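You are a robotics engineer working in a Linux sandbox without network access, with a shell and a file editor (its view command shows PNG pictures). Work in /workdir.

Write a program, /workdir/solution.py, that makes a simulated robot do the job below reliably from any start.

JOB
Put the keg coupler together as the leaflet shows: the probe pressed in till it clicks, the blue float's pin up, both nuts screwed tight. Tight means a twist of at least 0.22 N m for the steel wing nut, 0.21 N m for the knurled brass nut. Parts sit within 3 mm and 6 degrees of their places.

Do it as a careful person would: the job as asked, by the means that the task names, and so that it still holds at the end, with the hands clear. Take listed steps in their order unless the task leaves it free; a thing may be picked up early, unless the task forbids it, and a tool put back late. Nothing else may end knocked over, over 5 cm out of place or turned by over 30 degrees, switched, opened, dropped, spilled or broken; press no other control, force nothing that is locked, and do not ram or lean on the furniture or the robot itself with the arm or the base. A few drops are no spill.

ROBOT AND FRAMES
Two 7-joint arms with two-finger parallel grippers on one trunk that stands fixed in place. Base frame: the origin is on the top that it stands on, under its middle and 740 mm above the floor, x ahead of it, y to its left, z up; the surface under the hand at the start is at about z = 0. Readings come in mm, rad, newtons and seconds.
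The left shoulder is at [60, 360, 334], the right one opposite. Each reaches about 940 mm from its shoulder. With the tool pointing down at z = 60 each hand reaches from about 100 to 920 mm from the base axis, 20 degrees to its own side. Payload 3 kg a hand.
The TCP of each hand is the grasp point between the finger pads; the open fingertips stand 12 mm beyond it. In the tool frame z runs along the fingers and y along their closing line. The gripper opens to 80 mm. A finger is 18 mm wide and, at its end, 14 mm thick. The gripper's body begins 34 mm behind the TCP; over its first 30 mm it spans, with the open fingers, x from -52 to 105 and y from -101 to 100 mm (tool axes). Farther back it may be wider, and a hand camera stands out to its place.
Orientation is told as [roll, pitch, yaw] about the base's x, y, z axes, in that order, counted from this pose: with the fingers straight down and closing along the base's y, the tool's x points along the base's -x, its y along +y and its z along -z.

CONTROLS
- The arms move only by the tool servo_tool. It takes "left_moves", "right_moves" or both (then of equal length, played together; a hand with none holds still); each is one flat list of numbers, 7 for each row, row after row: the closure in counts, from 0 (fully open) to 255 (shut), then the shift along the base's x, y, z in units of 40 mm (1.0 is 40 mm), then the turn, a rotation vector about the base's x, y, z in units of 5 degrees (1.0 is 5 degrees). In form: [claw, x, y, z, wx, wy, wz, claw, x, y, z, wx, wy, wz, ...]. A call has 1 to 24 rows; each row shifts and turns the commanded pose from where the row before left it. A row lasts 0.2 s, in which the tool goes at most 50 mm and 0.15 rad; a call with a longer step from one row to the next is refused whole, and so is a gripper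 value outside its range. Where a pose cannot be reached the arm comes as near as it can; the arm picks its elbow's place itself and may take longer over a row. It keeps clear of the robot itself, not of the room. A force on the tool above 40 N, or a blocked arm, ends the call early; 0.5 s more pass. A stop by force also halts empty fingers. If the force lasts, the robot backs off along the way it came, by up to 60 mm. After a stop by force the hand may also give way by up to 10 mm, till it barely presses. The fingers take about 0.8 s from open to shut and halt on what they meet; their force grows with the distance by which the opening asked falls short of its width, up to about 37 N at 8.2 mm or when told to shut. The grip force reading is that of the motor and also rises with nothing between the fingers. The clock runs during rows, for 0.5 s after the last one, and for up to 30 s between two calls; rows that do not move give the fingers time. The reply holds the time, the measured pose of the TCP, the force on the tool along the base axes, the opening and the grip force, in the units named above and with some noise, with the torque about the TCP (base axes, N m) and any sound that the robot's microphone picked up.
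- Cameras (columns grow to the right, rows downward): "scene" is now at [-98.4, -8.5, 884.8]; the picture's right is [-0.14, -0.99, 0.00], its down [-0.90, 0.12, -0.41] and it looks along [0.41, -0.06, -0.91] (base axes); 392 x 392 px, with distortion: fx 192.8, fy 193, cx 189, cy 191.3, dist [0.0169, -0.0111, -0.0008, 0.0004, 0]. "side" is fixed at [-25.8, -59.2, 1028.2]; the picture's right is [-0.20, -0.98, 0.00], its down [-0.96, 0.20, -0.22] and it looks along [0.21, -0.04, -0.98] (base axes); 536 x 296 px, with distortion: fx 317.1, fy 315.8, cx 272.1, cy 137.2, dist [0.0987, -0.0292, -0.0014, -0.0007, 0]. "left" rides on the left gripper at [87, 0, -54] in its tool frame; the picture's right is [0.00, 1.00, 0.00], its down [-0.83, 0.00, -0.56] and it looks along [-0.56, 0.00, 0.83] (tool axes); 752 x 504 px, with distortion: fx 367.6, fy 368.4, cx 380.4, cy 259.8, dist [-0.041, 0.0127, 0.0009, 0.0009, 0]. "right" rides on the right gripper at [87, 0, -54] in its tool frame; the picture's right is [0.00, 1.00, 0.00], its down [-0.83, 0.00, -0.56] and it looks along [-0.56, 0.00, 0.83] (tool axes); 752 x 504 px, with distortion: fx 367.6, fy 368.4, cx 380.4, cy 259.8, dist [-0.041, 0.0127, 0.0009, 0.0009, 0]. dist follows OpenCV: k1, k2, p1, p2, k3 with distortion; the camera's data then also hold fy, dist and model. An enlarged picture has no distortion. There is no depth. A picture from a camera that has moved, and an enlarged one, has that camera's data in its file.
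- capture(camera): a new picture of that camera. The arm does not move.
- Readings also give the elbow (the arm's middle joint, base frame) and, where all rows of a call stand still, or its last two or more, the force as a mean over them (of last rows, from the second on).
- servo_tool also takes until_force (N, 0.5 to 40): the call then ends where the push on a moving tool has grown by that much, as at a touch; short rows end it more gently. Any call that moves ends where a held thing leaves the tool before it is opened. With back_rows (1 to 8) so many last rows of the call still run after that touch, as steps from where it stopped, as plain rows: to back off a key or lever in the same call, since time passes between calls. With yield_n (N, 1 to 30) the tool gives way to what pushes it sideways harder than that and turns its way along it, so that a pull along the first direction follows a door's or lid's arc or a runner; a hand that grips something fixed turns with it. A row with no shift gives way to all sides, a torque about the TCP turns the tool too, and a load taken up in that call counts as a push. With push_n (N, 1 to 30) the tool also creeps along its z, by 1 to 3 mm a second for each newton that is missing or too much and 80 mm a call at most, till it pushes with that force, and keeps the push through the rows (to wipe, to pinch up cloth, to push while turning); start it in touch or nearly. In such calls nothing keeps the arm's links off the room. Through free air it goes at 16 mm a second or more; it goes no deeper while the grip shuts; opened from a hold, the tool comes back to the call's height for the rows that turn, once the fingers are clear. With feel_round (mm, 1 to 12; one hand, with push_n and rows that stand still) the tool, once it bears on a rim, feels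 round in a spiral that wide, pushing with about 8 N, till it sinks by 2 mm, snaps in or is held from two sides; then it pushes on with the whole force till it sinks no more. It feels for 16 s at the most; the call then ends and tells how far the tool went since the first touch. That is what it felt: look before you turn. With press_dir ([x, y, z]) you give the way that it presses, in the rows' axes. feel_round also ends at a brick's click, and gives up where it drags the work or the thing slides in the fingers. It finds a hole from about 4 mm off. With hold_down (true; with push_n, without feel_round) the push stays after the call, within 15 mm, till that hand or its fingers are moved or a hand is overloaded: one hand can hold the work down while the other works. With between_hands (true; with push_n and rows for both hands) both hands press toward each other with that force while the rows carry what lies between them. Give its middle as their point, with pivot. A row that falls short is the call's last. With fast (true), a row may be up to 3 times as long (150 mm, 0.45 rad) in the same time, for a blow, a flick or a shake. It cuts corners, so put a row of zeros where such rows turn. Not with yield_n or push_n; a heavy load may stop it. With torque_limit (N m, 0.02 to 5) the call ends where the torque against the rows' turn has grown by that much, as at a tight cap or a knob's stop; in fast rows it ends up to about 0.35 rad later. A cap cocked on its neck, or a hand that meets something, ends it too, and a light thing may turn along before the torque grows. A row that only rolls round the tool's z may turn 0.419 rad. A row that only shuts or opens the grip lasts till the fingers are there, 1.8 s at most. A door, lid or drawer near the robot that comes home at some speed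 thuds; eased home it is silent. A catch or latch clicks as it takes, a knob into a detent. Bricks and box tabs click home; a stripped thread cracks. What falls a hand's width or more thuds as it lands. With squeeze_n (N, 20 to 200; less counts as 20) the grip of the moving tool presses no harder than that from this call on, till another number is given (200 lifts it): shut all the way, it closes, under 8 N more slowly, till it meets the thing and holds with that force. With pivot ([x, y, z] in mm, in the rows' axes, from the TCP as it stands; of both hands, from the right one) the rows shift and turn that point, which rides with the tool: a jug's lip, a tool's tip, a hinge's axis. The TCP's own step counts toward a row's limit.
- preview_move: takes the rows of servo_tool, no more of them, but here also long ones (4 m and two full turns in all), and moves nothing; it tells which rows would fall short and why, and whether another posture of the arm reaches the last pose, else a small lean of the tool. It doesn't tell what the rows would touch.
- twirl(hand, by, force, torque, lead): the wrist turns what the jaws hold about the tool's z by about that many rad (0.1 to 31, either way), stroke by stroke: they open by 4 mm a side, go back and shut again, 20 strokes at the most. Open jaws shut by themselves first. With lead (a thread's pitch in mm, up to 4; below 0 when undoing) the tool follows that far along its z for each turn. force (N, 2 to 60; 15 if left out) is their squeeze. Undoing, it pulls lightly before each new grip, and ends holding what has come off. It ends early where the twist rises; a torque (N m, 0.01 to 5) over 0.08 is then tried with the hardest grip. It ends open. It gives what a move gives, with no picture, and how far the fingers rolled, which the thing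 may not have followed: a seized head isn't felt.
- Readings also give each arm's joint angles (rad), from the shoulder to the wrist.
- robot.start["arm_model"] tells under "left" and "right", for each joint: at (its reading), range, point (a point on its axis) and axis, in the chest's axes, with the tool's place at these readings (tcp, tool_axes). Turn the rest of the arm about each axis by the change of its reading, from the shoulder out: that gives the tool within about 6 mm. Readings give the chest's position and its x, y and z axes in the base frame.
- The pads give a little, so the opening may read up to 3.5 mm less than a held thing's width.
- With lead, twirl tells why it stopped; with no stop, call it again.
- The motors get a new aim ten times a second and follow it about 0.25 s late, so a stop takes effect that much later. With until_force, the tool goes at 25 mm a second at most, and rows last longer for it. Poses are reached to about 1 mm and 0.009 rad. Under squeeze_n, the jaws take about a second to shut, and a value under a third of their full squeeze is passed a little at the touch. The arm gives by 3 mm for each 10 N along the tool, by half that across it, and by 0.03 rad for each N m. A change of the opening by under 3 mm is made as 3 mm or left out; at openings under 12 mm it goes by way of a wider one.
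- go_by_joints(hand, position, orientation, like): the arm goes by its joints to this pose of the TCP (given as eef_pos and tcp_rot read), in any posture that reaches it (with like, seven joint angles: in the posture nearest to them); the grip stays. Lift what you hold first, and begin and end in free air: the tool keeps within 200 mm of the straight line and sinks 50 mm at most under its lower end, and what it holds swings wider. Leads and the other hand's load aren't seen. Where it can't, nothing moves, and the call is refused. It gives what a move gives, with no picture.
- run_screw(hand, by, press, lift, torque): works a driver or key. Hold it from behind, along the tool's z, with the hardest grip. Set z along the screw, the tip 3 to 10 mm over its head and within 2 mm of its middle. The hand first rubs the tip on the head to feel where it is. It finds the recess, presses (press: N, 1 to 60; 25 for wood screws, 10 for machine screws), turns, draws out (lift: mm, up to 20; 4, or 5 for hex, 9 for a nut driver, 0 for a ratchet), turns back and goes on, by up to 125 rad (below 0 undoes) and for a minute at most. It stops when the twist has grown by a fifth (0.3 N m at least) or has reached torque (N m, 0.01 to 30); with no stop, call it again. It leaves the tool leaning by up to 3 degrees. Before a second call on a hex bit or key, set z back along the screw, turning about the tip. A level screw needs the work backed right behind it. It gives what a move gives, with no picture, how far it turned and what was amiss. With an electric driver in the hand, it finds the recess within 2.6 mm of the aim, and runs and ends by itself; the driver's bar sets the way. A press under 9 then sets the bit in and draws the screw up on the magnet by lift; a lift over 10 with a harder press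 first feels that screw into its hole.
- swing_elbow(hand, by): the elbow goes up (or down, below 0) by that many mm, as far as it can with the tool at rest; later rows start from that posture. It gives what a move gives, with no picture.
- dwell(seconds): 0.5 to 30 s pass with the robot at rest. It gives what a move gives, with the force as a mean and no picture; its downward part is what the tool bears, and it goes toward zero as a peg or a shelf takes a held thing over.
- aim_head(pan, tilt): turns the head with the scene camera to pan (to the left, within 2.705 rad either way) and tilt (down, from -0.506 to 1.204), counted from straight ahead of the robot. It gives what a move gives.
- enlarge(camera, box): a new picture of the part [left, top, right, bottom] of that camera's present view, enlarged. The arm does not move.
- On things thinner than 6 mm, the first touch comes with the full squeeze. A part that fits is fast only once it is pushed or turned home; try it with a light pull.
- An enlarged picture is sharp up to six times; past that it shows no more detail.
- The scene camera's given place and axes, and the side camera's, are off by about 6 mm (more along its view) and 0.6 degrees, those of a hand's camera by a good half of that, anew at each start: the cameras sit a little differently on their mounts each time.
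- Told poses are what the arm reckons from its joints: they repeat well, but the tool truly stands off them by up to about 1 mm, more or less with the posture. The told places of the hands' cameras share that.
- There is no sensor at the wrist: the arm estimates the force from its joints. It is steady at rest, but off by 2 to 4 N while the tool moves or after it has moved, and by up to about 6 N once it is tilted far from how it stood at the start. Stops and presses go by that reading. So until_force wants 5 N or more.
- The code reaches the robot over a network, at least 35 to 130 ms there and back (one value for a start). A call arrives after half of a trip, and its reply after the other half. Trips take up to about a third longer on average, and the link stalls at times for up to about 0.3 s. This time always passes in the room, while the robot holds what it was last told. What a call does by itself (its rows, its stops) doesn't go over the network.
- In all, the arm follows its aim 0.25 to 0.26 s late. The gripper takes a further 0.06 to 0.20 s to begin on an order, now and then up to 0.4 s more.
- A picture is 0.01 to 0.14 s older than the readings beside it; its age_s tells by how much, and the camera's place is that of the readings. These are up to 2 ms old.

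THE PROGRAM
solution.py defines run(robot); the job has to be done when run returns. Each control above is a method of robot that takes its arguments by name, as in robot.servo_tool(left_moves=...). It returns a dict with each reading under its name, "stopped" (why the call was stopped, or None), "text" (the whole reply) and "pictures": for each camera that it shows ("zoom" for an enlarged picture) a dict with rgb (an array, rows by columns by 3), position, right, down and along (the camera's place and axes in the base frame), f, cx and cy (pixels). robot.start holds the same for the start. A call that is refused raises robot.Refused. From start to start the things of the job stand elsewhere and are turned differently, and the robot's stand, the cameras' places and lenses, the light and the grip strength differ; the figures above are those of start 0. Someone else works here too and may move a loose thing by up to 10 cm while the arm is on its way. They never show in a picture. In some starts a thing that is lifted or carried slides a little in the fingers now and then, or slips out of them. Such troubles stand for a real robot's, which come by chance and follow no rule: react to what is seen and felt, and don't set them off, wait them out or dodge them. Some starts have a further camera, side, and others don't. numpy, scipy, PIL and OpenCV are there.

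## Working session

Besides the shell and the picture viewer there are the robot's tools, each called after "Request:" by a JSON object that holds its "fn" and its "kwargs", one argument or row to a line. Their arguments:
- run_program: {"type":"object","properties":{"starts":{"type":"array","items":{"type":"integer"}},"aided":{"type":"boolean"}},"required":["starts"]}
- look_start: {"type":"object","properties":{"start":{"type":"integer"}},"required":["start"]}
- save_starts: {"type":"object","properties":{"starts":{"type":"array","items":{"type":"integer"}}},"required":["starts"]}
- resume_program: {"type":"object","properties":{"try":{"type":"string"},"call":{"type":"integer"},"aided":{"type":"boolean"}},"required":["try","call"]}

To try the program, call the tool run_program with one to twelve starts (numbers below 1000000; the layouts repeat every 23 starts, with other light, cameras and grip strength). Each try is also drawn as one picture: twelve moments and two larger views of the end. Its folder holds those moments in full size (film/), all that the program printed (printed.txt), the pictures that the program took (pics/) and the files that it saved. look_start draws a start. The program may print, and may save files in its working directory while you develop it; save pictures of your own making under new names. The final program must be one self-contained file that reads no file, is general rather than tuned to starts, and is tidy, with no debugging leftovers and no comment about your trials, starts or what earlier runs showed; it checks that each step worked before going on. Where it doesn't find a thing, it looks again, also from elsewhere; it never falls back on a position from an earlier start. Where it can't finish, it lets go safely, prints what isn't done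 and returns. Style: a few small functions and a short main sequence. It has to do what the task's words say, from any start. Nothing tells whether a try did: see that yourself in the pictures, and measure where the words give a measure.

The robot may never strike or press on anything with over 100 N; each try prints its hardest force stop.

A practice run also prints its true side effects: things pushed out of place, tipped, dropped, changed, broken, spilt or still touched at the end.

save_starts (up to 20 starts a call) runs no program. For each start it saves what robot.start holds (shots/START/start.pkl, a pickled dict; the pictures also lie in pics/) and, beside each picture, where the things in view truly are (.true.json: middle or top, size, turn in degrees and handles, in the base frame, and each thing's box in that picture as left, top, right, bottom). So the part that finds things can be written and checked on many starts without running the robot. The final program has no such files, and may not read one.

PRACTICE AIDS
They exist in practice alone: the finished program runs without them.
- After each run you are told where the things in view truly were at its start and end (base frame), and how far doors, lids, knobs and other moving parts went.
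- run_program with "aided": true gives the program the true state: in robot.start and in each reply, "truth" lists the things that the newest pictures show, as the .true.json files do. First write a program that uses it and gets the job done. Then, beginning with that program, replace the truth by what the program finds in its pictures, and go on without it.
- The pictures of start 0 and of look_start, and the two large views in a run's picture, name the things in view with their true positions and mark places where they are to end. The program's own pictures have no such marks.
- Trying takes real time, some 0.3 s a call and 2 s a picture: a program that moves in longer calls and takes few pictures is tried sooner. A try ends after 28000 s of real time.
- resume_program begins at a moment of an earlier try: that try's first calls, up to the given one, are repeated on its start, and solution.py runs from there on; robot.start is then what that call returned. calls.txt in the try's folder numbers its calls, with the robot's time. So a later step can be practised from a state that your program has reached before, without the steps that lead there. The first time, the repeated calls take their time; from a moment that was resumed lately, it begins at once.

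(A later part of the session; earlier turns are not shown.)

```bash
cd /workdir/dev; cat p4.py
```

```text
# ---------------------------------------------------------------- the bench

Way = namedtuple("Way", "cost tools width thickness turn", defaults=(0, 0))
LEAN_COST = [-1, -0.6, -0.05, 0.05, 0.95, 1], [40, 14, 10, 3, 2, 0]    # by the cosine of the angle between fingers and part


def aimed(point, distance, rotation):
    """The tool pose from which the camera looks at a point."""
    camera = pose(rotation=rotation) @ CAMERA_MOUNT
    return pose(point - camera[:3, 2] * distance - camera[:3, 3], rotation)


class Bench:
    """Both hands, and where the things are."""

    def __init__(self, robot):
        self.robot, self.hands = robot, [Hand(robot, "left"), Hand(robot, "right")]
        self.places, self.delivered, self.fitted, self.failed, self.way = {}, set(), [], [], None
        self.outlooks = cycle([(0, 0), (70, -30), (-60, 60), (80, 80), (-60, -30)])

    def other(self, hand):
        return self.hands[hand is self.hands[0]]

    def things(self, *without):
        return np.vstack([MAST, *(shape.solid(T) for shape, T in self.places.items() if shape not in without)])

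    def plan(self, hands, ways, *without):
        """Of these ways the best that one of the hands can go: the cost, hand, way and first posture."""
        things, ways, best = self.things(*without), sorted(ways, key=lambda way: way.cost), (np.inf, None, None, None)
        fixed = np.vstack([things, *(hand.foot for hand in self.hands)])
        for batch in (ways[k:k + 40] for k in range(0, len(ways), 40)):
            batch = [way for way in batch if way.cost + 4 < best[0] and hand_gaps(way.tools[-1:], way.width, fixed) > 0.5]
            for hand in hands if batch else ():
                tools, room = np.array([way.tools for way in batch]), np.vstack([things, self.other(hand).body(PARKED)])
                gaps = np.array([hand_gaps(way.tools, way.width, np.vstack([room, hand.foot])) for way in batch])
                first, costs = hand.postures(tools[:, 0], room)
                q = first
                costs += [way.cost for way in batch] + np.maximum(25 - gaps[:, 0], 0) / 5
                costs += np.interp(gaps.min(1), [0.5, 1, 3, 6, 15], [99, 12, 5, 2, 0])
                for failed in self.failed:
                    costs += 6 * np.exp(-(((tools[:, -1] - failed) * [3, 3, 3, 0.05]) ** 2).sum((1, 2)))
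                for later in tools[:, 1:].transpose(1, 0, 2, 3):
                    q, reached = hand.chain.inverse(later, q, 10)
                    costs += np.where(reached & (hand.chain.link_gaps(q, room) > 3), hand.chain.strain(q) / 4, np.inf)
                if costs.min() < min(best[0], 99):
                    best = costs.min(), hand, batch[costs.argmin()], first[costs.argmin()]
        return best

    def go(self, hand, target, posture=None):
        balls = np.vstack([self.things(), self.other(hand).body(self.other(hand).q)])
        if posture is None:
            (posture,), (cost,) = hand.postures(target[None], balls)
            if cost == np.inf:
                raise Trouble("the %s arm has no posture for a pose" % hand.name)
        hand.travel(target, posture, balls)

    def park(self, hand):
        if np.abs(hand.q - PARKED).max() > 0.15:
            self.go(hand, hand.chain.forward(PARKED[None])[0][0], PARKED)

    def approach(self, plan):
        """Brings the planned hand to the beginning of its way."""
        _, hand, way, posture = plan
        if hand is None:
            raise Trouble("there is no room for a hand")
        self.way = way
        self.park(self.other(hand))
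        if hand.part is None:
            hand.open(way.width)
        self.go(hand, way.tools[0], posture)
        hand.servo(way.tools[0], rests=1)
        return hand, way

    def prepare(self):
        for hand in self.hands:
            x, y, z = hand.tool[:3, 3]
            if x > 500 and y * hand.side > 50:
                hand.servo(shifted(hand.tool, [0, 70 * hand.side, max(0, 340 - z)]))
            hand.servo(pose([330, hand.tool[1, 3], 370], pointing(0)), step=45)

    def survey(self):
        """Looks over the table with both hands, from another place each time, and finds all that is not fitted yet."""
        x, y = next(self.outlooks)
        for hand in sorted(self.hands, key=lambda hand: hand.tool[2, 3]):
            hand.open(80)
            self.go(hand, pose([330, (170 + y) * hand.side, 370], pointing(0)))
        pictures = [(hand, hand.tool, hand.picture()) for hand in self.hands]
        for hand in self.hands:
            self.go(hand, aimed([260 + x, (150 + y) * hand.side, 0], 420, pointing(0, 34)))
            if hand.mount is CAMERA_MOUNT:
                hand.calibrate()
        if any(hand.mount is CAMERA_MOUNT for hand in self.hands):
            raise Trouble("a camera does not show its fingers clearly")
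        views = [View(picture, tool @ hand.mount, [apply(tool, cover) for cover in finger_covers(80)])
                 for hand, tool, picture in pictures] + [hand.look() for hand in self.hands]
        self.find_fixtures(Overview(views, (-20, -430), (620, 400), 2.5))
        overview = Overview(views, (-20, -430), (620, 400))
        for part in PARTS:
            if part not in self.fitted:
                self.find_part(part, overview)
        if BORE not in self.places:
            self.find_sockets()

    def find_fixtures(self, overview):
        def settle(shape, guesses):
            self.places[shape] = best_fit(shape, guesses, overview.views, np.diag([5, 5, 0.5, 0, 0, 0.1]), 4)[0]

        def rests(yaws, x=0):
            return [pose([x, 0, 0], turn(UP, yaw)) for yaw in yaws]

        behind = lattice(np.arange(-150, 151, 7), np.arange(-400, 401, 7), [0])
        settle(LEAFLET, search(LEAFLET, rests(range(-24, 25, 2), 560), behind, overview.views[:2], 7)[:8])
        if COUPLER not in self.places:
            settle(POST, search(POST, rests([0], 560), behind, overview.views[:2], 7))
            settle(COUPLER, overview.guesses(COUPLER, rests(range(0, 360, 4)), 5))
        free = True
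        for holder in HOLDERS:
            settle(holder, overview.guesses(holder, rests(range(0, 180, 4)), 5, free))
            free = overview.outside(self.places[holder], 95, 45)

    def guesses(self, part, overview):
        """Groups of poses at which a part may be, the likeliest group first."""
        places = self.places
        if part.socket:
            yield [places[holder] @ pose([x, 0, part.socket]) for holder in HOLDERS for x in (-50, 0, 50)]
        free = overview.outside(places[LEAFLET], 105, 215) & overview.outside(places[POST], 42, 42)
        free &= overview.outside(places[COUPLER], *((40, 125) if part.colour is GREY else (30, 30)))
        for holder in HOLDERS:
            free &= overview.outside(places[holder], 78, 28)
        for tilt in part.tilts:
            yield overview.guesses(part, part.resting(tilt), 4, free)
        rest = part.resting(part.tilts[0])[0]
        yield [places[COUPLER] @ shifted(rest, p) for p in lattice([-60, -30, 30, 60], np.arange(-75, 76, 30), [0])]

    def floor(self, point):
        """The height of what a thing rests on at this point: the coupler's plate or the table."""
        return 8.0 * (np.abs(apply(np.linalg.inv(self.places[COUPLER]), point)[:2] - [0, -4]) < [58, 80]).all()

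    def find_part(self, part, overview):
        """Takes enlarged pictures of the likely places till one shows the part clearly; else the best one has to do."""
        self.places.pop(part, None)
        span, best = 6 + part.length / 7, 0.3
        for guesses in self.guesses(part, overview):
            found = [locate(part, shifted(T, self.floor(part.middle(T)) * UP), overview.views, span) for T in guesses]
            for T, _ in sorted(found, key=lambda found: -found[1])[:2]:
                shown = [view.shows(apply(T, part.core)).mean() - np.linalg.norm(view.eye - T[:3, 3]) / 1000
                         for view in overview.views[-2:]]
                view = self.hands[np.argmax(shown)].look(part.middle(T), part.size + 4 + span)
                spot = np.r_[part.middle(T)[:2], self.floor(part.middle(T))]
                others = [shifted(part.resting(tilt)[0], spot) for tilt in part.tilts if abs(tilt - tilt_of(T)) > 10]
                for T, score in [locate(part, T, [view], span / 2), *(locate(part, T, [view], span) for T in others)]:
                    if score > best:
                        self.places[part], best = T, score
                if best > 0.42:
                    return

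    def ways_to_take(self, part, scatter=0):
        """Ways to come down on a part and grip it; a lying part may be gripped askew, which turns it."""
        T, ways = self.places[part], []
        upright = abs(T[2, 2]) > 0.95
        along = heading(T, 0 if upright else 2)
        turns = product(range(0, 360, 9), [0]) if upright else product([0, 180], [0, 15, -15, 30, -30])
        for (yaw, skew), pitch, (height, thickness, cost) in product(turns, range(-60, 61, 10), part.holds):
            swing, lean, aside, back = scatter * RANDOM.uniform([-5, -5, -4, 0], [5, 5, 4, 2])
            point, skew = apply(T, height * UP), skew + swing * (not upright)
            tool = pose(point, pointing(along + yaw + skew + swing * upright, pitch + lean)) @ pose([aside, 0, -part.depth - back])
            rise = max(self.floor(point) + 1.5 - apply(tool, lattice([-7.5, 7.5], [0], [12]))[:, 2].min(), 0)
            tool = shifted(tool, rise * UP)
            grip = np.linalg.inv(tool) @ turned(T, skew, point)
            cost += np.interp(-grip[2, 2], *LEAN_COST) - min(grip[0, 2], 0) * 2 + abs(pitch) / 30
            cost += abs(skew) / 6 + max(abs(skew) - 15, 0) * abs(height - part.centre[2]) / 20
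            cost += (rise + abs(aside)) / 2 + back + 0.3 * RANDOM.random()
            if rise < 7 and box_gaps(hand_boxes(thickness + 4), part.solid(grip)) > 0:
                tools = [tool @ pose(-distance * UP) for distance in (55, 25, 0)]
                ways += [Way(cost + 14 / spare, tools, thickness + spare + abs(skew) / 2, thickness, skew)
                         for spare in ((7, 4) if scatter else (14, 7))]
        return ways

    def plan_to_take(self, part):
        plan = self.plan(self.hands, self.ways_to_take(part), part)
        if plan[0] > 13:
            ways = [way for _ in range(8) for way in self.ways_to_take(part, 1)]
            plan = min(plan, self.plan(self.hands, ways, part), key=lambda plan: plan[0])
        return plan

    def ways_to_put(self, hand, seat):
        """Ways to lower the held part into its seat as far as the fingers allow, if that is far enough to guide it."""
        part, base = hand.part, SEATS[hand.part].base
        tools = [seat @ pose(rotation=turn(UP, yaw)) @ np.linalg.inv(hand.grip) for yaw in range(0, 360, 10)]
        entry, balls = self.places[base][2, 3] + base.length - seat[2, 3], base.solid(self.places[base])
        for short in np.arange(0, max(entry - part.length / 5, 3), 0.5):
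            if hand_gaps([shifted(tools[0], short * UP)], hand.width + 2, balls) > 0:
                rises = entry + (20 if part is PROBE else 40), (entry + short) / 2 + 6, short + 3
                return [Way(0.3 * RANDOM.random(), [shifted(tool, up * UP) for up in rises], hand.width + 10) for tool in tools]
        return []

    def ways_to_lay(self, hand):
        """Ways to lay the held part on a free spot of the table, as near as can be to a tilt at which it rests."""
        part, things, ways = hand.part, self.things(), []
        spots = lattice(np.arange(200, 441, 20), np.arange(-240, 241, 20), [0])
        room = (cdist(spots[:, :2], things[:, :2]) - things[:, 3]).min(1)
        far = np.linalg.norm(spots - [330, 100 * hand.side, 0], axis=1)
        for spot, yaw, pitch in product(spots[np.argsort(far / 10 - np.minimum(room, 120))[:3]], range(0, 360, 20), range(-60, 61, 3)):
            T = pose(rotation=pointing(yaw, pitch)) @ hand.grip
            balls = np.vstack([part.solid(T), np.pad(apply(T @ np.linalg.inv(hand.grip), lattice([-8, 8], [0], [12])), [(0, 0), (0, 1)])])
            tool = pose(spot - part.middle(T) * [1, 1, 0] + (0.5 - (balls[:, 2] - balls[:, 3]).min()) * UP, pointing(yaw, pitch))
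            cost = min(abs(tilt_of(T) - tilt) / 2 + k for k, tilt in enumerate(part.tilts) if tilt < 180)
            ways.append(Way(cost + 0.3 * RANDOM.random(), [shifted(tool, 50 * UP), tool], hand.width + 14))
        return ways

    def examine(self, hand, shape, T, margin):
        """Views of a thing from where the hand is and, where there is room, from there with the wrist turned."""
        start, balls, target = hand.tool, np.vstack([self.things(), hand.foot]), (shape.middle(T), shape.size + margin)
        views = [hand.look(*target)]
        for degrees in np.array([70, -70, 45, -45]) * -np.sign(hand.q[6] + 0.8):
            sweep = [start @ pose(rotation=turn(-UP, part * degrees)) for part in (0.3, 0.7, 1)]
            reachable = hand.chain.low[6] < hand.q[6] + np.radians(degrees) < hand.chain.high[6]
            if reachable and hand_gaps(sweep, hand.width, balls, hand.load()).min() > 8:
                hand.servo(sweep[-1], rests=1)
                views.append(hand.look(*target))
                hand.servo(start, rests=1)
                break
        return views

    def inspect(self, shape, T):
        """Views of a thing on the coupler, from an empty hand right above it."""
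        above = [*T[:2, 3], max(T[2, 3] + shape.length + 35, 155)]
        hand, _ = self.approach(self.plan(self.hands, [Way(0, [pose(above, pointing(yaw))], 50) for yaw in range(0, 360, 20)]))
        return self.examine(hand, shape, T, 8)

    def find_sockets(self):
        """Measures the coupler's two openings from near by."""
        for socket, y in ((PORT, -60), (BORE, 0)):
            guess = self.places[COUPLER] @ pose([0, y, 0])
            T, score = locate(socket, guess, self.inspect(socket, guess), 6)
            if score < 0.2:
                del self.places[COUPLER]
                raise Trouble("the coupler is not where it seemed to be")
            self.places[socket] = pose([*socket.middle(T)[:2], 0])
        x, y = self.places[BORE][:2, 3] - self.places[PORT][:2, 3]
        self.places[COUPLER] = self.places[BORE] @ pose(rotation=turn(UP, np.degrees(np.arctan2(-x, y))))
```

```bash
cd /workdir/dev; cat p5.py; cat x_log.py; cat ed.py; cat res
```

```text
# ---------------------------------------------------------------- the job

SEATED = np.diag([1.5, 1.5, 1.5, 0.05, 0.05, 0.05])         # how far a fitted part's pose may be off
FEELERS = np.vstack([0 * UP, *(r * spokes(np.array([0, 3, 1, 4, 2, 5]) * np.pi / 3 + r) for r in (1.2, 2.3))])


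class Job(Bench):
    """The steps of the assembly."""

    def seat(self, part):
        """The pose at which a part comes to rest on its base."""
        base = SEATS[part].base
        return pose([*base.crown.middle(self.places[base])[:2], SEATS[part].height])

    def take(self, part):
        """Grips a part and lifts it; gives the hand."""
        for _ in range(3):
            planned, (hand, way) = self.places[part], self.approach(self.plan_to_take(part))
            T, score = locate(part, planned, self.examine(hand, part, planned, 8), 8)
            if score < 0.3:
                del self.places[part]
                raise Trouble("it is not where it was")
            T = self.places[part] = spun(T, planned, 0.01 if part.round else 180)
            above, near, tool = tools = T @ np.linalg.inv(planned) @ way.tools
            if np.abs(tools - way.tools).max() < 6 and hand_gaps(tools, way.width, self.things(part)).min() > 0:
                break
        else:
            raise Trouble("its place is unclear")
        del self.places[part]
        hand.servo(near, rests=1)
        for back in (8, 0):
            if hand.servo(tool @ pose(-back * UP), step=4, rests=1, until_force=10):
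                break
        if np.linalg.norm((tool - hand.tool)[:3, 3]) > 4:
            raise Trouble("something is in the way of the fingers")
        hand.open(way.thickness - 2.5 if part.soft else 0)
        hand.part, hand.bias = part, 0
        hand.grip = np.linalg.inv(hand.tool) @ turned(T, way.turn, apply(tool, part.depth * UP))
        hand.servo(shifted(hand.tool, 5 * UP), step=5)
        hand.servo(shifted(above, 5 * UP), rests=1)
        self.check_grip(hand)
        return hand

    def check_grip(self, hand):
        """Measures how the part sits between the fingers now.

        One view tells distance badly: as long as the part has not slid across the view, its distance is kept.
        """
        part, before, across = hand.part, hand.tool @ hand.grip, np.arange(-8, 8.1)
        view, axes = hand.look(part.middle(before), part.size + 5), hand.tool[:3, :3].T
        if part.soft and hand.width > 1.5 * part.radius:
            squash = np.diag([1, min(hand.width / 2 / part.radius, 1), 1, 1])
            view.matrix = view.matrix @ hand.tool @ squash @ np.linalg.inv(hand.tool)
        starts = [turned(before, roll, part.middle(before), axes[0]) for roll in ((0, -7, 7) if part.soft else (0,))]
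        starts = [turned(T, pitch, part.middle(T), axes[1]) for T in starts for pitch in range(-24, 25, 3)]
        starts = search(part, starts, lattice(across, [0], across) @ axes, [view], 1)[:4]
        freedom = np.diag([2, 1, 2, 0.1 if part.soft else 0.04, 0.1, 0.05]) @ np.kron(np.eye(2), axes)
        (T, score), slid = best_fit(part, [before], [view], freedom), best_fit(part, starts, [view], freedom)
        T, score = slid if slid[1] > 1.1 * score else (T, score)
        if score < 0.18 or not hand.holds():
            raise Trouble("it is not properly in the fingers")
        ray, change = unit(part.middle(T) - view.eye), part.middle(T) - part.middle(before)
        if abs(change @ np.cross(ray, axes[1])) < 1.5:
            hand.bias = change @ ray
        hand.grip = np.linalg.inv(hand.tool) @ spun(shifted(T, -hand.bias * ray), before, 0.01 if part.round else 180)

    def let_go(self, hand, width):
        self.places[hand.part], hand.part = hand.tool @ hand.grip, None
        hand.open(width)
        hand.withdraw()

    def lay(self, hand):
        """Lays the held part on the table, to be gripped anew."""
        part, (_, way) = hand.part, self.approach(self.plan([hand], self.ways_to_lay(hand)))
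        hand.servo(way.tools[1], step=3, until_force=8)
        self.let_go(hand, way.width)
        if not any(abs(tilt_of(self.places[part]) - tilt) < 5 for tilt in part.tilts):
            del self.places[part]

    def put(self, hand):
        """Puts the held part in its seat; with a grip that does not allow this, it is laid down instead."""
        part, base = hand.part, SEATS[hand.part].base
        for _ in range(3):
            grip, plan = hand.grip, self.plan([hand], self.ways_to_put(hand, self.seat(part)))
            if plan[0] > 25:
                return self.lay(hand)
            _, way = self.approach(plan)
            if hand.tool[2, 2] < -0.8:
                self.check_base(hand, base)
            self.check_grip(hand)
            if np.abs(part.solid(hand.grip) - part.solid(grip)).max() < 3:
                break
        tool = spun(pose([*self.seat(part)[:2, 3], 0]), hand.tool @ hand.grip) @ np.linalg.inv(hand.grip)
        self.insert(hand, tool, self.places[base][2, 3] + base.length, (way.tools[-1] @ grip)[2, 3] - 3)
        self.delivered.add(part)
        self.let_go(hand, way.width)

    def check_base(self, hand, base):
        """Measures the base again with the hand that is going to put something on it."""
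        T = self.places[base]
        T, score = best_fit(base.crown, [T], self.examine(hand, base.crown, T, 6), SEATED)
        if score > 0.25 and np.linalg.norm(base.crown.middle(T) - base.crown.middle(self.places[base])) < 2.5:
            self.places[base] = T if base in PARTS else pose([*base.middle(T)[:2], 0])
        elif base in self.fitted:
            self.fitted.remove(base)
            raise Trouble("the %s under it has to be looked at again" % base.name)

    def insert(self, hand, tool, entry, depth):
        """Lowers the held part's foot past the entry height to the depth, feeling round where it does not go in."""
        for height in (entry + 12, entry + 6):
            hand.servo(shifted(tool, height * UP), rests=1)
        top = entry + 2
        for aside in FEELERS:
            hand.servo(shifted(tool, aside + top * UP), rests=1)
            for height in np.linspace(top, depth - 1, 2 + int((top - depth) / 12))[1:]:
                if hand.servo(shifted(tool, aside + height * UP), step=1.2, until_force=10):
                    break
            top = (hand.tool @ hand.grip)[2, 3] + 2.5
            if top < depth + 4.5:
                return
            hand.servo(shifted(hand.tool, 2.5 * UP))
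        raise Trouble("it does not go in")

    def sits(self, part, height):
        """Looks whether a part sits in its place with its foot at this height, and else where it is near by."""
        seat, crown, across = shifted(self.places[SEATS[part].socket], height * UP), part.crown, np.arange(-4, 4.1)
        T = self.places[part] = seat
        views = self.inspect(crown, seat)
        if part is FLOAT:
            seen = crown.painted(seat, views) > 0.4
        else:
            T = locate(crown, seat, views, 3)[0]
            starts = [T @ pose(rotation=turn(axis, tilt)) for axis in spokes(np.arange(8) * np.pi / 4) for tilt in (1, 7, 14, 22)]
            starts = search(crown, starts, lattice(across, across, across + 2), views, 1)[:4]
            T, score = best_fit(crown, [T, *starts], views, SEATED, 1)
            self.places[part], seen = T, score > 0.28
        if not seen:
            del self.places[part]
        return seen and np.linalg.norm(crown.middle(T) - crown.middle(seat)) < 2.5 and tilt_of(T) < 5

    def mount(self, part):
        """Finds a part, puts it in its seat and sees that it is there."""
        socket, base, height, _ = SEATS[part]
        if base in PARTS and base not in self.fitted:
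            self.mount(base)
        if part not in self.places or socket not in self.places:
            self.survey()
        if part in self.delivered:
            self.places.setdefault(part, self.seat(part))
        for _ in range(5):
            if part in self.places and np.linalg.norm((self.places[part] - self.seat(part))[:3, 3]) < 40:
                if self.sits(part, height):
                    return self.fitted.append(part)
                if part.soft and part in self.places:
                    self.push(part, 10)
                    if self.sits(part, height):
                        return self.fitted.append(part)
            if part not in self.places:
                raise Trouble("it has to be looked for")
            self.put(self.take(part))
        raise Trouble("it does not stay in its place")

    def push(self, part, force):
        """Pushes down on a part with the shut fingers; tells whether it clicked."""
        top = np.r_[self.seat(part)[:2, 3], part.solid(self.places[part])[:, 2].max()]
        ways = [Way(0, [pose(top + up * UP, pointing(yaw)) for up in (45, 15)], 0) for yaw in range(0, 360, 20)]
        hand, way = self.approach(self.plan(self.hands, ways, part))
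        hand.servo(way.tools[1], rests=1)
        hand.servo(shifted(way.tools[1], -18 * UP), step=0.8, until_force=force)
        clicked = "snap" in hand.text or "click" in hand.text
        hand.withdraw()
        return clicked

    def press(self, part):
        """Presses a part in till it clicks."""
        if not (self.push(part, 26) or self.push(part, 32)):
            raise Trouble("it does not click")
        if not self.sits(part, SEATS[part].home):
            raise Trouble("it is not home")

    def tighten(self, nut):
        """Screws a nut down with the longest strokes that there is room for, and sees that it is home."""
        socket, _, height, home = SEATS[nut]
        if nut not in self.places:
            self.sits(nut, (height + home) / 2)
        if nut not in self.places:
            raise Trouble("it is not to be seen")
        centre, width = self.places[socket][:3, 3] + (home + nut.length + 3.5) * UP, 44 if nut.round else 76
        ways = [Way(400 / stroke, [pose(centre + 45 * UP, pointing(yaw))] +
                    [pose(centre, pointing(yaw - share * stroke)) for share in np.linspace(0, 1, 9)], width, turn=stroke)
                for yaw in range(0, 360, 10) for stroke in ((180, 120, 90, 60, 40) if nut.round else (180,))]
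        hand, way = self.approach(self.plan(self.hands, ways, nut))
        wings = heading(self.places.pop(nut))
        if hand.servo(way.tools[1], step=5, until_force=10):
            raise Trouble("something is in the way of the fingers")
        self.wind(hand, way, 0 if nut.round else (heading(way.tools[1]) - wings - 15) % 180, 2 * nut.radius)
        hand.withdraw()
        if not self.sits(nut, home):
            raise Trouble("it is not home")

    def wind(self, hand, way, lead_in, hub):
        """Grips and turns, stroke by stroke, till the twist has stayed so high for a while that the nut is tight."""
        def angle():
            return (heading(way.tools[1]) - heading(hand.tool) + 90) % 360 - 90

        idle, strain = [], 0
        for _ in range(int(2400 / way.turn)):
            hand.screw(-angle(), fast=True, rests=1)
            idle.append(hand.twist)
            hand.servo(way.tools[1], rests=1)
            idle.append(hand.twist)
            if lead_in:
                hand.screw(lead_in, fast=True, rests=1)
            hand.open(0)
            idle.append(hand.twist)
            if abs(hand.width - hub) > 4:
                raise Trouble("the fingers do not sit on the hub")
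            while angle() < way.turn - 2 and strain < 0.9:
                blocked = hand.screw(min(6 if strain else 30, way.turn - angle()), torque_limit=0.7)
                strain = max(strain + (0.7 if blocked else hand.twist - np.mean(idle)) - 0.16, 0)
            hand.open(way.width)
            if strain >= 0.9:
                return
            lead_in = 0
        raise Trouble("it does not get tight")

    def recover(self):
        """Gets the hands empty and out of narrow places."""
        for hand in self.hands:
            hand.move(rests=2)
            if hand.part and not hand.holds():
                hand.part = None
            if not hand.part and hand.holds():
                hand.open(min(hand.width + 12, 80))
            hand.withdraw()
            if hand.part:
                self.lay(hand)

    def attempt(self, step, *parts):
        """Tries a step till it works; tells whether it did."""
        for _ in range(8):
            try:
                self.recover()
                step(*parts)
                return True
            except (Trouble, self.robot.Refused) as trouble:
                print(step.__name__, *(part.name for part in parts), "-", trouble)
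                self.failed += [self.way.tools[-1]] if self.way else []
        return False

    def finish(self):
        for hand in self.hands:
            self.park(hand)


def run(robot):
    job = Job(robot)
    steps = [(job.mount, PROBE), (job.press, PROBE), (job.mount, FLOAT), (job.mount, SEAL), (job.mount, STEEL_TAIL),
             (job.mount, WING_NUT), (job.tighten, WING_NUT), (job.mount, VALVE), (job.mount, BRASS_TAIL),
             (job.mount, BRASS_NUT), (job.tighten, BRASS_NUT)]
    job.attempt(job.prepare)
    while steps and job.attempt(*steps[0]):
        del steps[0]
    job.attempt(job.finish)
    print("Not done: " + ", ".join(step.__name__ + " " + part.name for step, part in steps) if steps else "Done.")


import pickle,time,os,sys
np.set_printoptions(precision=2,suppress=True,linewidth=200)
GO=[]; REAL={}; LOG=[]; NOTES=[]; STATE={'calls':0,'t':0,'job':None,'truth':None}
NAMES={v:k for k,v in list(globals().items()) if isinstance(v,Shape)}; NAMES.update({HOLDERS[0]:'H0',HOLDERS[1]:'H1'})
SH={v:k for k,v in NAMES.items()}
for _p in PARTS:
    if _p.crown is not _p: NAMES[_p.crown]=NAMES[_p]+'.crown'
def note(*a):
    f=lambda v: NAMES.get(v,'?') if isinstance(v,Shape) else v.name[0].upper() if isinstance(v,Hand) else (f'{v[:3,3].round(1)}{v[:3,2].round(2)}' if isinstance(v,np.ndarray) and v.shape==(4,4) else (round(float(v),2) if isinstance(v,(float,np.floating)) else v))
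    open('notes.txt','a').write('[%d c%d] %s\n'%(len(LOG),STATE['calls'],' '.join(str(f(v)) for v in a)))
    NOTES.append((len(LOG),[NAMES.get(v) if isinstance(v,Shape) else v.name if isinstance(v,Hand) else str(v) if isinstance(v,Exception) else v for v in a]))
class Spy:
    def __init__(s,robot): s.robot=robot; s.start=robot.start; s.Refused=robot.Refused
    def __getattr__(s,n):
        def call(**k):
            who=[]; f=sys._getframe(1)
            while f and len(who)<7:
                if f.f_code.co_name not in ('w','servo','picture','<listcomp>'): who.append(f.f_code.co_name)
                f=f.f_back
            who='<'.join(who[:3])
            t0=time.time()
            try: r=getattr(s.robot,n)(**k)
            except s.Refused as e:
                note('REFUSED',n,who,e,k.get('hand'),np.array(k.get('position',0)),np.array(k.get('like',0)),'from',*[h.q for h in STATE['job'].hands]); raise
            if n=='go_by_joints':
                d=np.abs(np.array(r[k['hand']+'_joint angles'])-k['like']).max(); q0=STATE['job'].hands[k['hand']=='right'].q
                GO.append((q0,k['like'],r[k['hand']+'_joint angles'],r['time_s']-STATE['t']))
                if d>0.15: note('POSTURE off',d,who)
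            STATE['calls']+=1; REAL[n]=REAL.get(n,np.zeros(2))+[1,time.time()-t0]
            if r.get('truth') and n in('capture','enlarge'): STATE['truth']=r['truth']
            if 'time_s' in r and n not in ('capture','enlarge'):
                h=k.get('hand') or ('left' if 'left_moves' in k else 'right'); STATE['t']=r['time_s']
                ex=[l for l in r['text'].split('\n') if not l.startswith(('left_','right_','left joints','right joints','time_s','chest','head','stops so far'))]
                open('moves.txt','a').write('c%d %.0f r%.1f %s %s %s w%s F%s Mz%s %s\n'%(STATE['calls'],r['time_s'],time.time()-t0,who,h[0],r[h+'_eef_pos'],r[h+'_width'],r[h+'_wrist_force'],r[h+'_moment'][2],' | '.join(ex)[:200]))
                ex=[l for l in ex if 'asked' not in l and l.strip()]
                if ex: note('EVENT',who,' | '.join(ex)[:220])
            return r
        return call
_picture=Hand.picture
def picture(self,box=None):
    c=_picture(self,box)
    LOG.append(dict(c,rgb=cv2.imencode('.jpg',c['rgb'],[cv2.IMWRITE_JPEG_QUALITY,97,cv2.IMWRITE_JPEG_SAMPLING_FACTOR,cv2.IMWRITE_JPEG_SAMPLING_FACTOR_444])[1],cam=self.name,box=box,tool=self.tool.copy(),width=self.width,mount=self.mount.copy(),truth=STATE['truth']))
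    return c
Hand.picture=picture
_look=Hand.look
def look(self,*a,**k):
    v=_look(self,*a,**k); v.entry=LOG[-1]; return v
Hand.look=look
KEY=dict(zip(PARTS,['probe','float','seal','steel hose','wing','valve','brass hose','brass nut']))
def truth(shape,T):
    p=SH.get(NAMES[shape].split('.')[0])
    for t in (STATE['truth'] or []) if p in KEY else []:
        if KEY[p] in t['name'] and 'centre' in t: return 'err%s tilt%d'%((p.middle(T)-t['centre']).round(1),t['tilt'])
    return ''
def logged(fn,tag):
    def w(shape,T0,views,*a):
        T,share=fn(shape,T0,views,*a); f=sys._getframe(1); who=f.f_code.co_name
        if who in('<genexpr>','<listcomp>'): who=f.f_back.f_code.co_name
        if who in ('locate','settle','calibrate') or shape not in NAMES: return T,share
        if who=='find_part' and len(views)>1 or who=='sits' and tag=='loc': return T,share
        if isinstance(T0,list): T0=T0[0]
        for v in views:
            if hasattr(v,'entry'): v.entry.setdefault('fits',[]).append((NAMES[shape],T,share,who))
        if who=='check_grip': STATE['shares'].append(round(share,2))
        else: note(who,tag,shape,T,'d%s'%(shape.middle(T)-shape.middle(T0)).round(1),'v%d'%len(views),share,'p%.2f'%shape.painted(T,views),truth(shape,T))
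        return T,share
    return w
best_fit=logged(best_fit,'fit'); locate=logged(locate,'loc')
def wrap(cls,name):
    def deco(g):
        f=getattr(cls,name)
        def w(self,*a,**k): return g(f,self,*a,**k)
        w.__name__=name; setattr(cls,name,w)
    return deco
@wrap(Job,'check_grip')
def w(f,b,h):
    G=h.grip; STATE['shares']=[]
    try: f(b,h)
    finally: note('grip',h.part,h,h.grip,'d%s'%(h.part.middle(h.grip)-h.part.middle(G)).round(1),'bias',h.bias,'w',h.width,[float(x) for x in STATE['shares']],truth(h.part,h.tool@h.grip))
@wrap(Bench,'approach')
def w(f,b,plan):
    who=sys._getframe(2).f_code.co_name
    if who!='inspect' or plan[0]>6: note('plan',who,plan[1],plan[0],*([plan[2].tools[-1],'w',plan[2].width,'t',plan[2].turn] if plan[1] else []))
    return f(b,plan)
@wrap(Job,'insert')
def w(f,b,h,tool,entry,depth):
    c=STATE['calls']
    try: f(b,h,tool,entry,depth)
    finally: note('insert',h.part,'entry',entry,'depth',depth,'off',(h.tool-tool)[:2,3].round(1),'foot',(h.tool@h.grip)[2,3],'calls',STATE['calls']-c)
@wrap(Job,'sits')
def w(f,b,p,z):
    r=f(b,p,z)
    if not r: note('NOT SEATED',p)
    return r
@wrap(Job,'recover')
def w(f,b):
    e=sys._getframe(2).f_locals; STATE['job']=b
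    note('STEP' if e['_']==0 else 'RETRY',e['step'].__name__,*e['parts'],'t',STATE['t'])
    pickle.dump(state(b),open('c%d.pkl'%STATE['calls'],'wb'))
    return f(b)
_painted=Shape.painted
def painted(self,T,views):
    r=_painted(self,T,views)
    if self is FLOAT.crown:
        note('float',r)
        for v in views: v.entry.setdefault('fits',[]).append(('FLOAT.crown',T,r,'sits'))
    return r
Shape.painted=painted
_ti=Trouble.__init__
def ti(self,*a): note('TROUBLE',*a); _ti(self,*a)
Trouble.__init__=ti
def state(b):
    return dict(lens={h.name:dict(h.lens,rgb=0) for h in b.hands},places={NAMES[k]:v for k,v in b.places.items()},fitted=[NAMES[k] for k in b.fitted],delivered=[NAMES[k] for k in b.delivered],
        hands=[dict(mount=h.mount,opening=h.opening,part=NAMES.get(h.part),grip=h.grip,bias=h.bias,refuge=h.refuge) for h in b.hands])
def restore(b,path):
    d=pickle.load(open('/workdir/runs/'+path,'rb'))
    b.places={SH[k]:v for k,v in d['places'].items()}; b.fitted=[SH[k] for k in d['fitted']]; b.delivered={SH[k] for k in d.get('delivered',[])}
    for h,e in zip(b.hands,d['hands']):
        h.__dict__.update(e); h.part=SH.get(h.part); h.lens=d['lens'][h.name]
_run=run
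def run(robot):
    t=time.time()
    try: _run(Spy(robot))
    finally:
        note('END real',time.time()-t,'cpu',time.process_time(),'robot',STATE['t'],{k:v.round().tolist() for k,v in REAL.items()})
        pickle.dump(dict(state(STATE['job']),log=LOG,notes=NOTES,go=GO,truth=robot.start.get('truth')),open('log.pkl','wb'))
def sub(f,*pairs):
    f='/workdir/dev/'+f; s=open(f).read()
    for a,b in pairs:
        assert s.count(a)==1,(f,a,s.count(a))
        s=s.replace(a,b)
    open(f,'w').write(s)
def between(f,a,b,new):
    f='/workdir/dev/'+f; s=open(f).read(); i=s.index(a); j=s.index(b,i) if b else len(s)
    open(f,'w').write(s[:i]+new+s[j:])
#!/bin/sh
# res RUN CALL STEP PART
cd /workdir/dev; d=$(cd ../runs; ls -d $1* | head -1); echo "RESUME=['$d/c$2.pkl',('$3','$4')]" > /tmp/res.py; shift 4; ./mk x_log.py /tmp/res.py x_res.py "$@"
```

```bash
cd /workdir/dev; for f in e_plan.py sim.py base.py logs.py show.py x_t1.py x_res.py par; do echo "=== $f"; cat $f; done; ls ../runs; nproc
```

```text
=== e_plan.py
exec(open('/workdir/dev/sim.py').read())
for s in map(int,sys.argv[1:]):
    b=bench(s); out=[]; t=time.time()
    b.places[BORE]=b.places[COUPLER]; b.places[PORT]=b.places[COUPLER]@pose([0,-60,0])
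    for h in b.hands:
        h.q=PARKED; h.tool=h.chain.forward(PARKED[None])[0][0]
    first=dict(b.places)
    for p in PARTS:
        c,h,w,q=b.plan_to_take(p); n=p.name.split()[-1]; S=SEATS[p]; seat=shifted(b.places[S.socket],S.height*UP)
        if c>9 and p is not PROBE:
            keep=b.places; b.places=dict(first); n+='(early %.0f)'%b.plan_to_take(p)[0]; b.places=keep
        if h is None: out.append(n+' NONE')
        else:
            G=np.linalg.inv(w.tools[-1])@turned(b.places[p],w.turn,apply(w.tools[-1],p.depth*UP))
            lean=np.degrees(np.arctan2(G[0,2],-G[2,2]))
            gap=hand_gaps(w.tools,w.width,b.things(p)).min()
            del b.places[p]; h.part,h.grip,h.width=p,G,w.thickness-1
            c2,h2,w2,_=b.plan([h],b.ways_to_put(h,seat))
            put='put %.0f'%c2
            if h2 is None:
                c2,h2,w2,_=b.plan([h],b.ways_to_lay(h)); put='LAY %.0f'%c2
                if h2: put+=' t%d'%tilt_of(w2.tools[-1]@G)
            h.part=None
            if c>7 or c2>9 or p is PROBE: out.append('%s %.0f %s h%d l%d s%d w%d g%d %s'%(n,c,h.name[0],np.linalg.inv(G)[2,3],lean,w.turn,w.width-w.thickness,gap,put))
        b.places[p]=shifted(b.places[S.socket],(S.home or S.height)*UP)
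    print(s,round(time.time()-t),' | '.join(out),flush=True)
=== sim.py
# offline stand-in robot for planning tests
exec(open('/workdir/dev/base.py').read()); exec(open('/workdir/dev/p4.py').read())
PO=pickle.load(open('/workdir/data/poses.pkl','rb'))
class FakeRobot:
    def __init__(s,k):
        import os
        s.start=pickle.load(open(f'/workdir/shots/{k}/start.pkl','rb'))
def bench(s):
    b=Bench(FakeRobot(s)); pl=pickle.load(open(f'/workdir/data/places{s}.pkl','rb')); tr=load(s)['truth']
    t=tr['leaflet']
    b.places={COUPLER:pl['coupler'],POST:pl['post'],LEAFLET:pose([*t['centre'][:2],0],turn(UP,t['yaw']+90)),HOLDERS[0]:pl['h0'],HOLDERS[1]:pl['h1']}
    for p,n in zip(PARTS,['steel probe','blue check float','black seal','steel hose tail','steel wing nut','red gas valve','brass hose tail','knurled brass nut']):
        t=tr[n]; T=PO.get((s,n),pl.get(n))
        if T is None or abs(T[2,2])>0.95:
            T=pose(t['centre'],turn(UP,t['yaw'])@turn([1,0,0],180*(t['tilt']>120)))@pose(-(10 if p is WING_NUT else p.length/2)*UP)
        b.places[p]=T
    return b
=== base.py
import pickle,time,sys,numpy as np
sys.path.insert(0,'/workdir/dev')
from mont import mont
exec(''.join(open('/workdir/dev/'+f).read() for f in ('p1.py','p2.py','p2b.py','p3.py')))
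np.set_printoptions(precision=2,suppress=True,linewidth=200)
def told(c):
    return pose(c['position'],Rotation.from_matrix(np.stack([c['right'],c['down'],c['along']],1)).as_matrix())
def load(s): return pickle.load(open(f'/workdir/data/{s}.pkl','rb'))
def get(d,cam,tag): return [c for c in d['log'] if c['cam']==cam and c['tag']==tag]
def draw(view,items,gain=1.0,scale=1,rot=True,text=None):
    im=np.clip((np.exp(view.logs)-20)[...,::-1]*gain,0,255).astype(np.uint8).copy()
    if scale!=1: im=cv2.resize(im,None,fx=scale,fy=scale,interpolation=cv2.INTER_CUBIC)
    for k,(sh,T) in enumerate(items):
        for u,v in (view.project(sh.outline(T,view.eye)[0])+0.5)*scale-0.5:
            cv2.circle(im,(int(u*16),int(v*16)),14,[(0,255,0),(255,0,255),(255,255,0),(0,255,255)][k%4],-1,cv2.LINE_AA,4)
    if rot: im=im[::-1,::-1].copy()
    if text: cv2.putText(im,text,(5,22),0,0.7,(0,255,255),2)
    return im

FING=pickle.load(open('/workdir/data/fing.pkl','rb'))[1]
def view_of(s,c): return View(c,c['tool']@np.linalg.inv(FING[s,c['cam']])@CAMERA_MOUNT,[apply(c['tool'],k) for k in finger_covers(c['width'])])
=== logs.py
exec(open('/workdir/dev/base.py').read())
import glob
class Refused(Exception): pass
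def runlog(r): return pickle.load(open(sorted(glob.glob('/workdir/runs/%s*'%r))[0]+'/log.pkl','rb'))
def V(c):
    c=dict(c,rgb=cv2.imdecode(c['rgb'],1)) if c['rgb'].ndim<3 else c
    return View(c,c['tool']@c['mount'],[apply(c['tool'],k) for k in finger_covers(c['width'])])
=== show.py
# show.py run idx...  : montage of logged pictures with noted poses
exec(open('/workdir/dev/logs.py').read())
log=runlog(sys.argv[1])['log']; raw='r' in sys.argv
ims=[]
for i in [int(a) for a in sys.argv[2:] if a!='r']:
    c=log[i]; best={}
    for n,T,sh,who in c.get('fits',[]):
        if n not in best or sh>=best[n][1] or who=='sits': best[n]=(T,sh)
    ims.append(draw(V(c),[(eval(n),T) for n,(T,_) in best.items() if not raw],1.3,text=str(i)))
mont(ims,min(len(ims),3 if len(ims)<=9 else 4),(600 if len(ims)<=6 else 500) if len(ims)<=9 else 420)
=== x_t1.py
def nutyaw(hand):
    hand.picture()
    t=[t for t in STATE['truth'] if 'brass nut' in t['name']]
    return (t[0]['yaw'],t[0]['centre'][2]) if t else None
def wind(self, hand, way, lead_in, hub):
    angle=lambda: (heading(way.tools[1]) - heading(hand.tool) + 90) % 360 - 90
    def back(a=0,dz=0):
        hand.open(way.width); hand.screw(a-angle(), fast=True, rests=1); hand.servo(shifted(turned(way.tools[1],-a,way.tools[1][:3,3]),dz*UP), rests=1)
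    def trial(tag,deg,grip=True,**k):
        if grip: hand.open(0)
        m0,a0=hand.twist,angle()
        st=hand.screw(deg,**k)
        note(tag,deg,k,'stopped',st,'turned',angle()-a0,'twist',m0,hand.twist,'w',hand.width,'z',hand.tool[2,3],'nut',nutyaw(hand))
    def tw(tq,by=0.5,dz=0):
        back(30,dz)
        r=hand.robot.twirl(hand=hand.name,by=by,force=60,torque=tq,lead=1.81); hand.read(r); note('twirl',tq,'dz',dz,angle()-30,r['stopped'],hand.width,nutyaw(hand))
    for tq in (0.1,0.1,0.15): tw(tq)
    total=0
    y=nutyaw(hand)[0]; left=3*360-((-71-y)%360)-2
    while left>0:
        back(); trial('wind',min(90,left),torque_limit=0.7); left-=90
    for tq in (0.1,0.15,0.2,0.22,0.25,0.28,0.31,0.34,0.28,0.25): tw(tq)
    for tq in (0.28,0.31,0.34,0.37,0.31): tw(tq,dz=-8)
    hand.open(way.width)
    raise SystemExit
Job.wind=wind
=== x_res.py
@wrap(Job,'__init__')
def w(f,b,robot):
    f(b,robot); restore(b,RESUME[0])
@wrap(Job,'attempt')
def w(f,b,step,*parts):
    if RESUME[1]:
        if (step.__name__,*[NAMES[p] for p in parts])!=RESUME[1]: return True
        RESUME[1]=None
    return f(b,step,*parts)
=== par
#!/bin/bash
export OMP_NUM_THREADS=1; (python3 $1 0 2 4 6 8 10 12 14 16 18 20 22 > /tmp/a.txt 2>&1 &  python3 $1 1 3 5 7 9 11 13 15 17 19 21 > /tmp/b.txt 2>&1; wait); sort -n -s /tmp/a.txt /tmp/b.txt
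002_start1
004_start0
005_start0
006_start0
007_start0
008_start0
008_start9
009_start1
009_start10
009_start11
009_start12
009_start2
009_start3
009_start4
009_start5
009_start6
009_start7
009_start8
010_start13
010_start14
010_start15
010_start16
010_start17
010_start18
010_start19
010_start20
010_start21
010_start22
011_start5
012_start5
013_start5
014_start5
015_start5
016_start5
017_start5
018_start5
019_start5
020_start5
021_start5
022_start5
023_start5
024_start5
025_start5
026_start5
027_start1
027_start11
027_start2
027_start4
028_start1
029_start1
030_start0
030_start1
030_start10
030_start11
030_start12
030_start13
030_start2
030_start3
030_start6
030_start7
030_start8
030_start9
031_start8
032_start8
033_start8
2
```

```bash
cd /workdir/runs; grep -h "TROUBLE" 030_*/notes.txt | sed 's/^\[[^]]*\] //' | cut -c1-220 | sort | uniq -c | sort -rn; echo; grep -h "EVENT" 030_*/notes.txt | sed 's/^\[[^]]*\] //' | sed 's/[0-9.]\+/#/g' | cut -c1-240 | sort | uniq -c | sort -rn | head -40; grep -h twirl 033*/notes.txt | cut -c1-200 | head -30
```

```text
     14 TROUBLE it has to be looked for
      9 TROUBLE the right arm has no posture for a pose
      4 TROUBLE it is not where it was
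      3 TROUBLE it does not get tight
      2 TROUBLE stopped in row 3 (right hand): the held thing left the tool; the commanded pose is now the measured one
      2 TROUBLE stopped in row 1 (left hand): the force on the tool passed its limit at 40 N (the readings are from after the stop); the commanded pose is now the measured one
      2 TROUBLE no free way for the left arm
      2 TROUBLE it is not properly in the fingers
      2 TROUBLE it does not go in
      1 TROUBLE the robot finds no way for the right arm
      1 TROUBLE stopped in row 9 (right hand): the held thing left the tool; the commanded pose is now the measured one
      1 TROUBLE stopped in row 7 (right hand): the force on the tool passed its limit at 40 N (the readings are from after the stop); the commanded pose is now the measured one
      1 TROUBLE something is in the way of the fingers

     10 EVENT move<push<press heard: snap
      3 EVENT move<examine<take left hand out of reach, approached as far as the arm can: row # (row #: the arm would meet the robot's body; short by # mm and # rad)
      2 EVENT move<take<mount stopped in row # (right hand): the held thing left the tool; the commanded pose is now the measured one
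      2 EVENT move<open<wind stopped in row # (left hand): the force on the tool passed its limit at # N (the readings are from after the stop); the commanded pose is now the measured one
      2 EVENT move<examine<take right hand out of reach, approached as far as the arm can: row # (row #: the arm would meet the robot's body; short by # mm and # rad)
      1 EVENT move<insert<put stopped in row # (right hand): the force on the tool passed its limit at # N (the readings are from after the stop); the commanded pose is now the measured one
      1 EVENT move<examine<check_base stopped in row # (right hand): the held thing left the tool; the commanded pose is now the measured one
[1 c12] twirl 0.1 dz 0 28.43 None 46.1 (-101.0, 97.0)
[2 c17] twirl 0.1 dz 0 28.37 None 47.0 (-129.0, 97.0)
[3 c22] twirl 0.15 dz 0 29.0 None 47.2 (-158.0, 97.0)
[17 c100] twirl 0.1 dz 0 0.87 the twist at the wrist rose to the torque asked for 45.7 (-76.0, 92.0)
[18 c105] twirl 0.15 dz 0 4.82 the twist at the wrist rose to the torque asked for 45.7 (-80.0, 92.0)
[19 c110] twirl 0.2 dz 0 7.29 the twist at the wrist rose to the torque asked for 46.6 (-83.0, 92.0)
[20 c115] twirl 0.22 dz 0 8.43 the twist at the wrist rose to the torque asked for 46.6 (-84.0, 92.0)
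[21 c120] twirl 0.25 dz 0 9.81 the twist at the wrist rose to the torque asked for 46.6 (-84.0, 92.0)
[22 c125] twirl 0.28 dz 0 10.78 the twist at the wrist rose to the torque asked for 46.6 (-85.0, 92.0)
[23 c130] twirl 0.31 dz 0 11.53 the twist at the wrist rose to the torque asked for 46.6 (-85.0, 92.0)
[24 c135] twirl 0.34 dz 0 13.02 the twist at the wrist rose to the torque asked for 46.8 (-86.0, 92.0)
[25 c140] twirl 0.28 dz 0 12.5 the twist at the wrist rose to the torque asked for 46.6 (-86.0, 92.0)
[26 c145] twirl 0.25 dz 0 11.93 the twist at the wrist rose to the torque asked for 46.6 (-86.0, 92.0)
[27 c150] twirl 0.28 dz -8 14.91 the twist at the wrist rose to the torque asked for 47.0 (-87.0, 92.0)
[28 c155] twirl 0.31 dz -8 33.59 None 47.3 (-87.0, 92.0)
[29 c160] twirl 0.34 dz -8 39.2 None 47.0 (-88.0, 92.0)
[30 c165] twirl 0.37 dz -8 28.66 None 47.5 (-88.0, 92.0)
[31 c170] twirl 0.31 dz -8 28.26 None 47.5 (-88.0, 92.0)
[31 c171] END real 569.3 cpu 5.51 robot 1260.9 {'servo_tool': [120.0, 201.0], 'go_by_joints': [2.0, 2.0], 'twirl': [18.0, 331.0], 'capture': [31.0, 31.0]}
```

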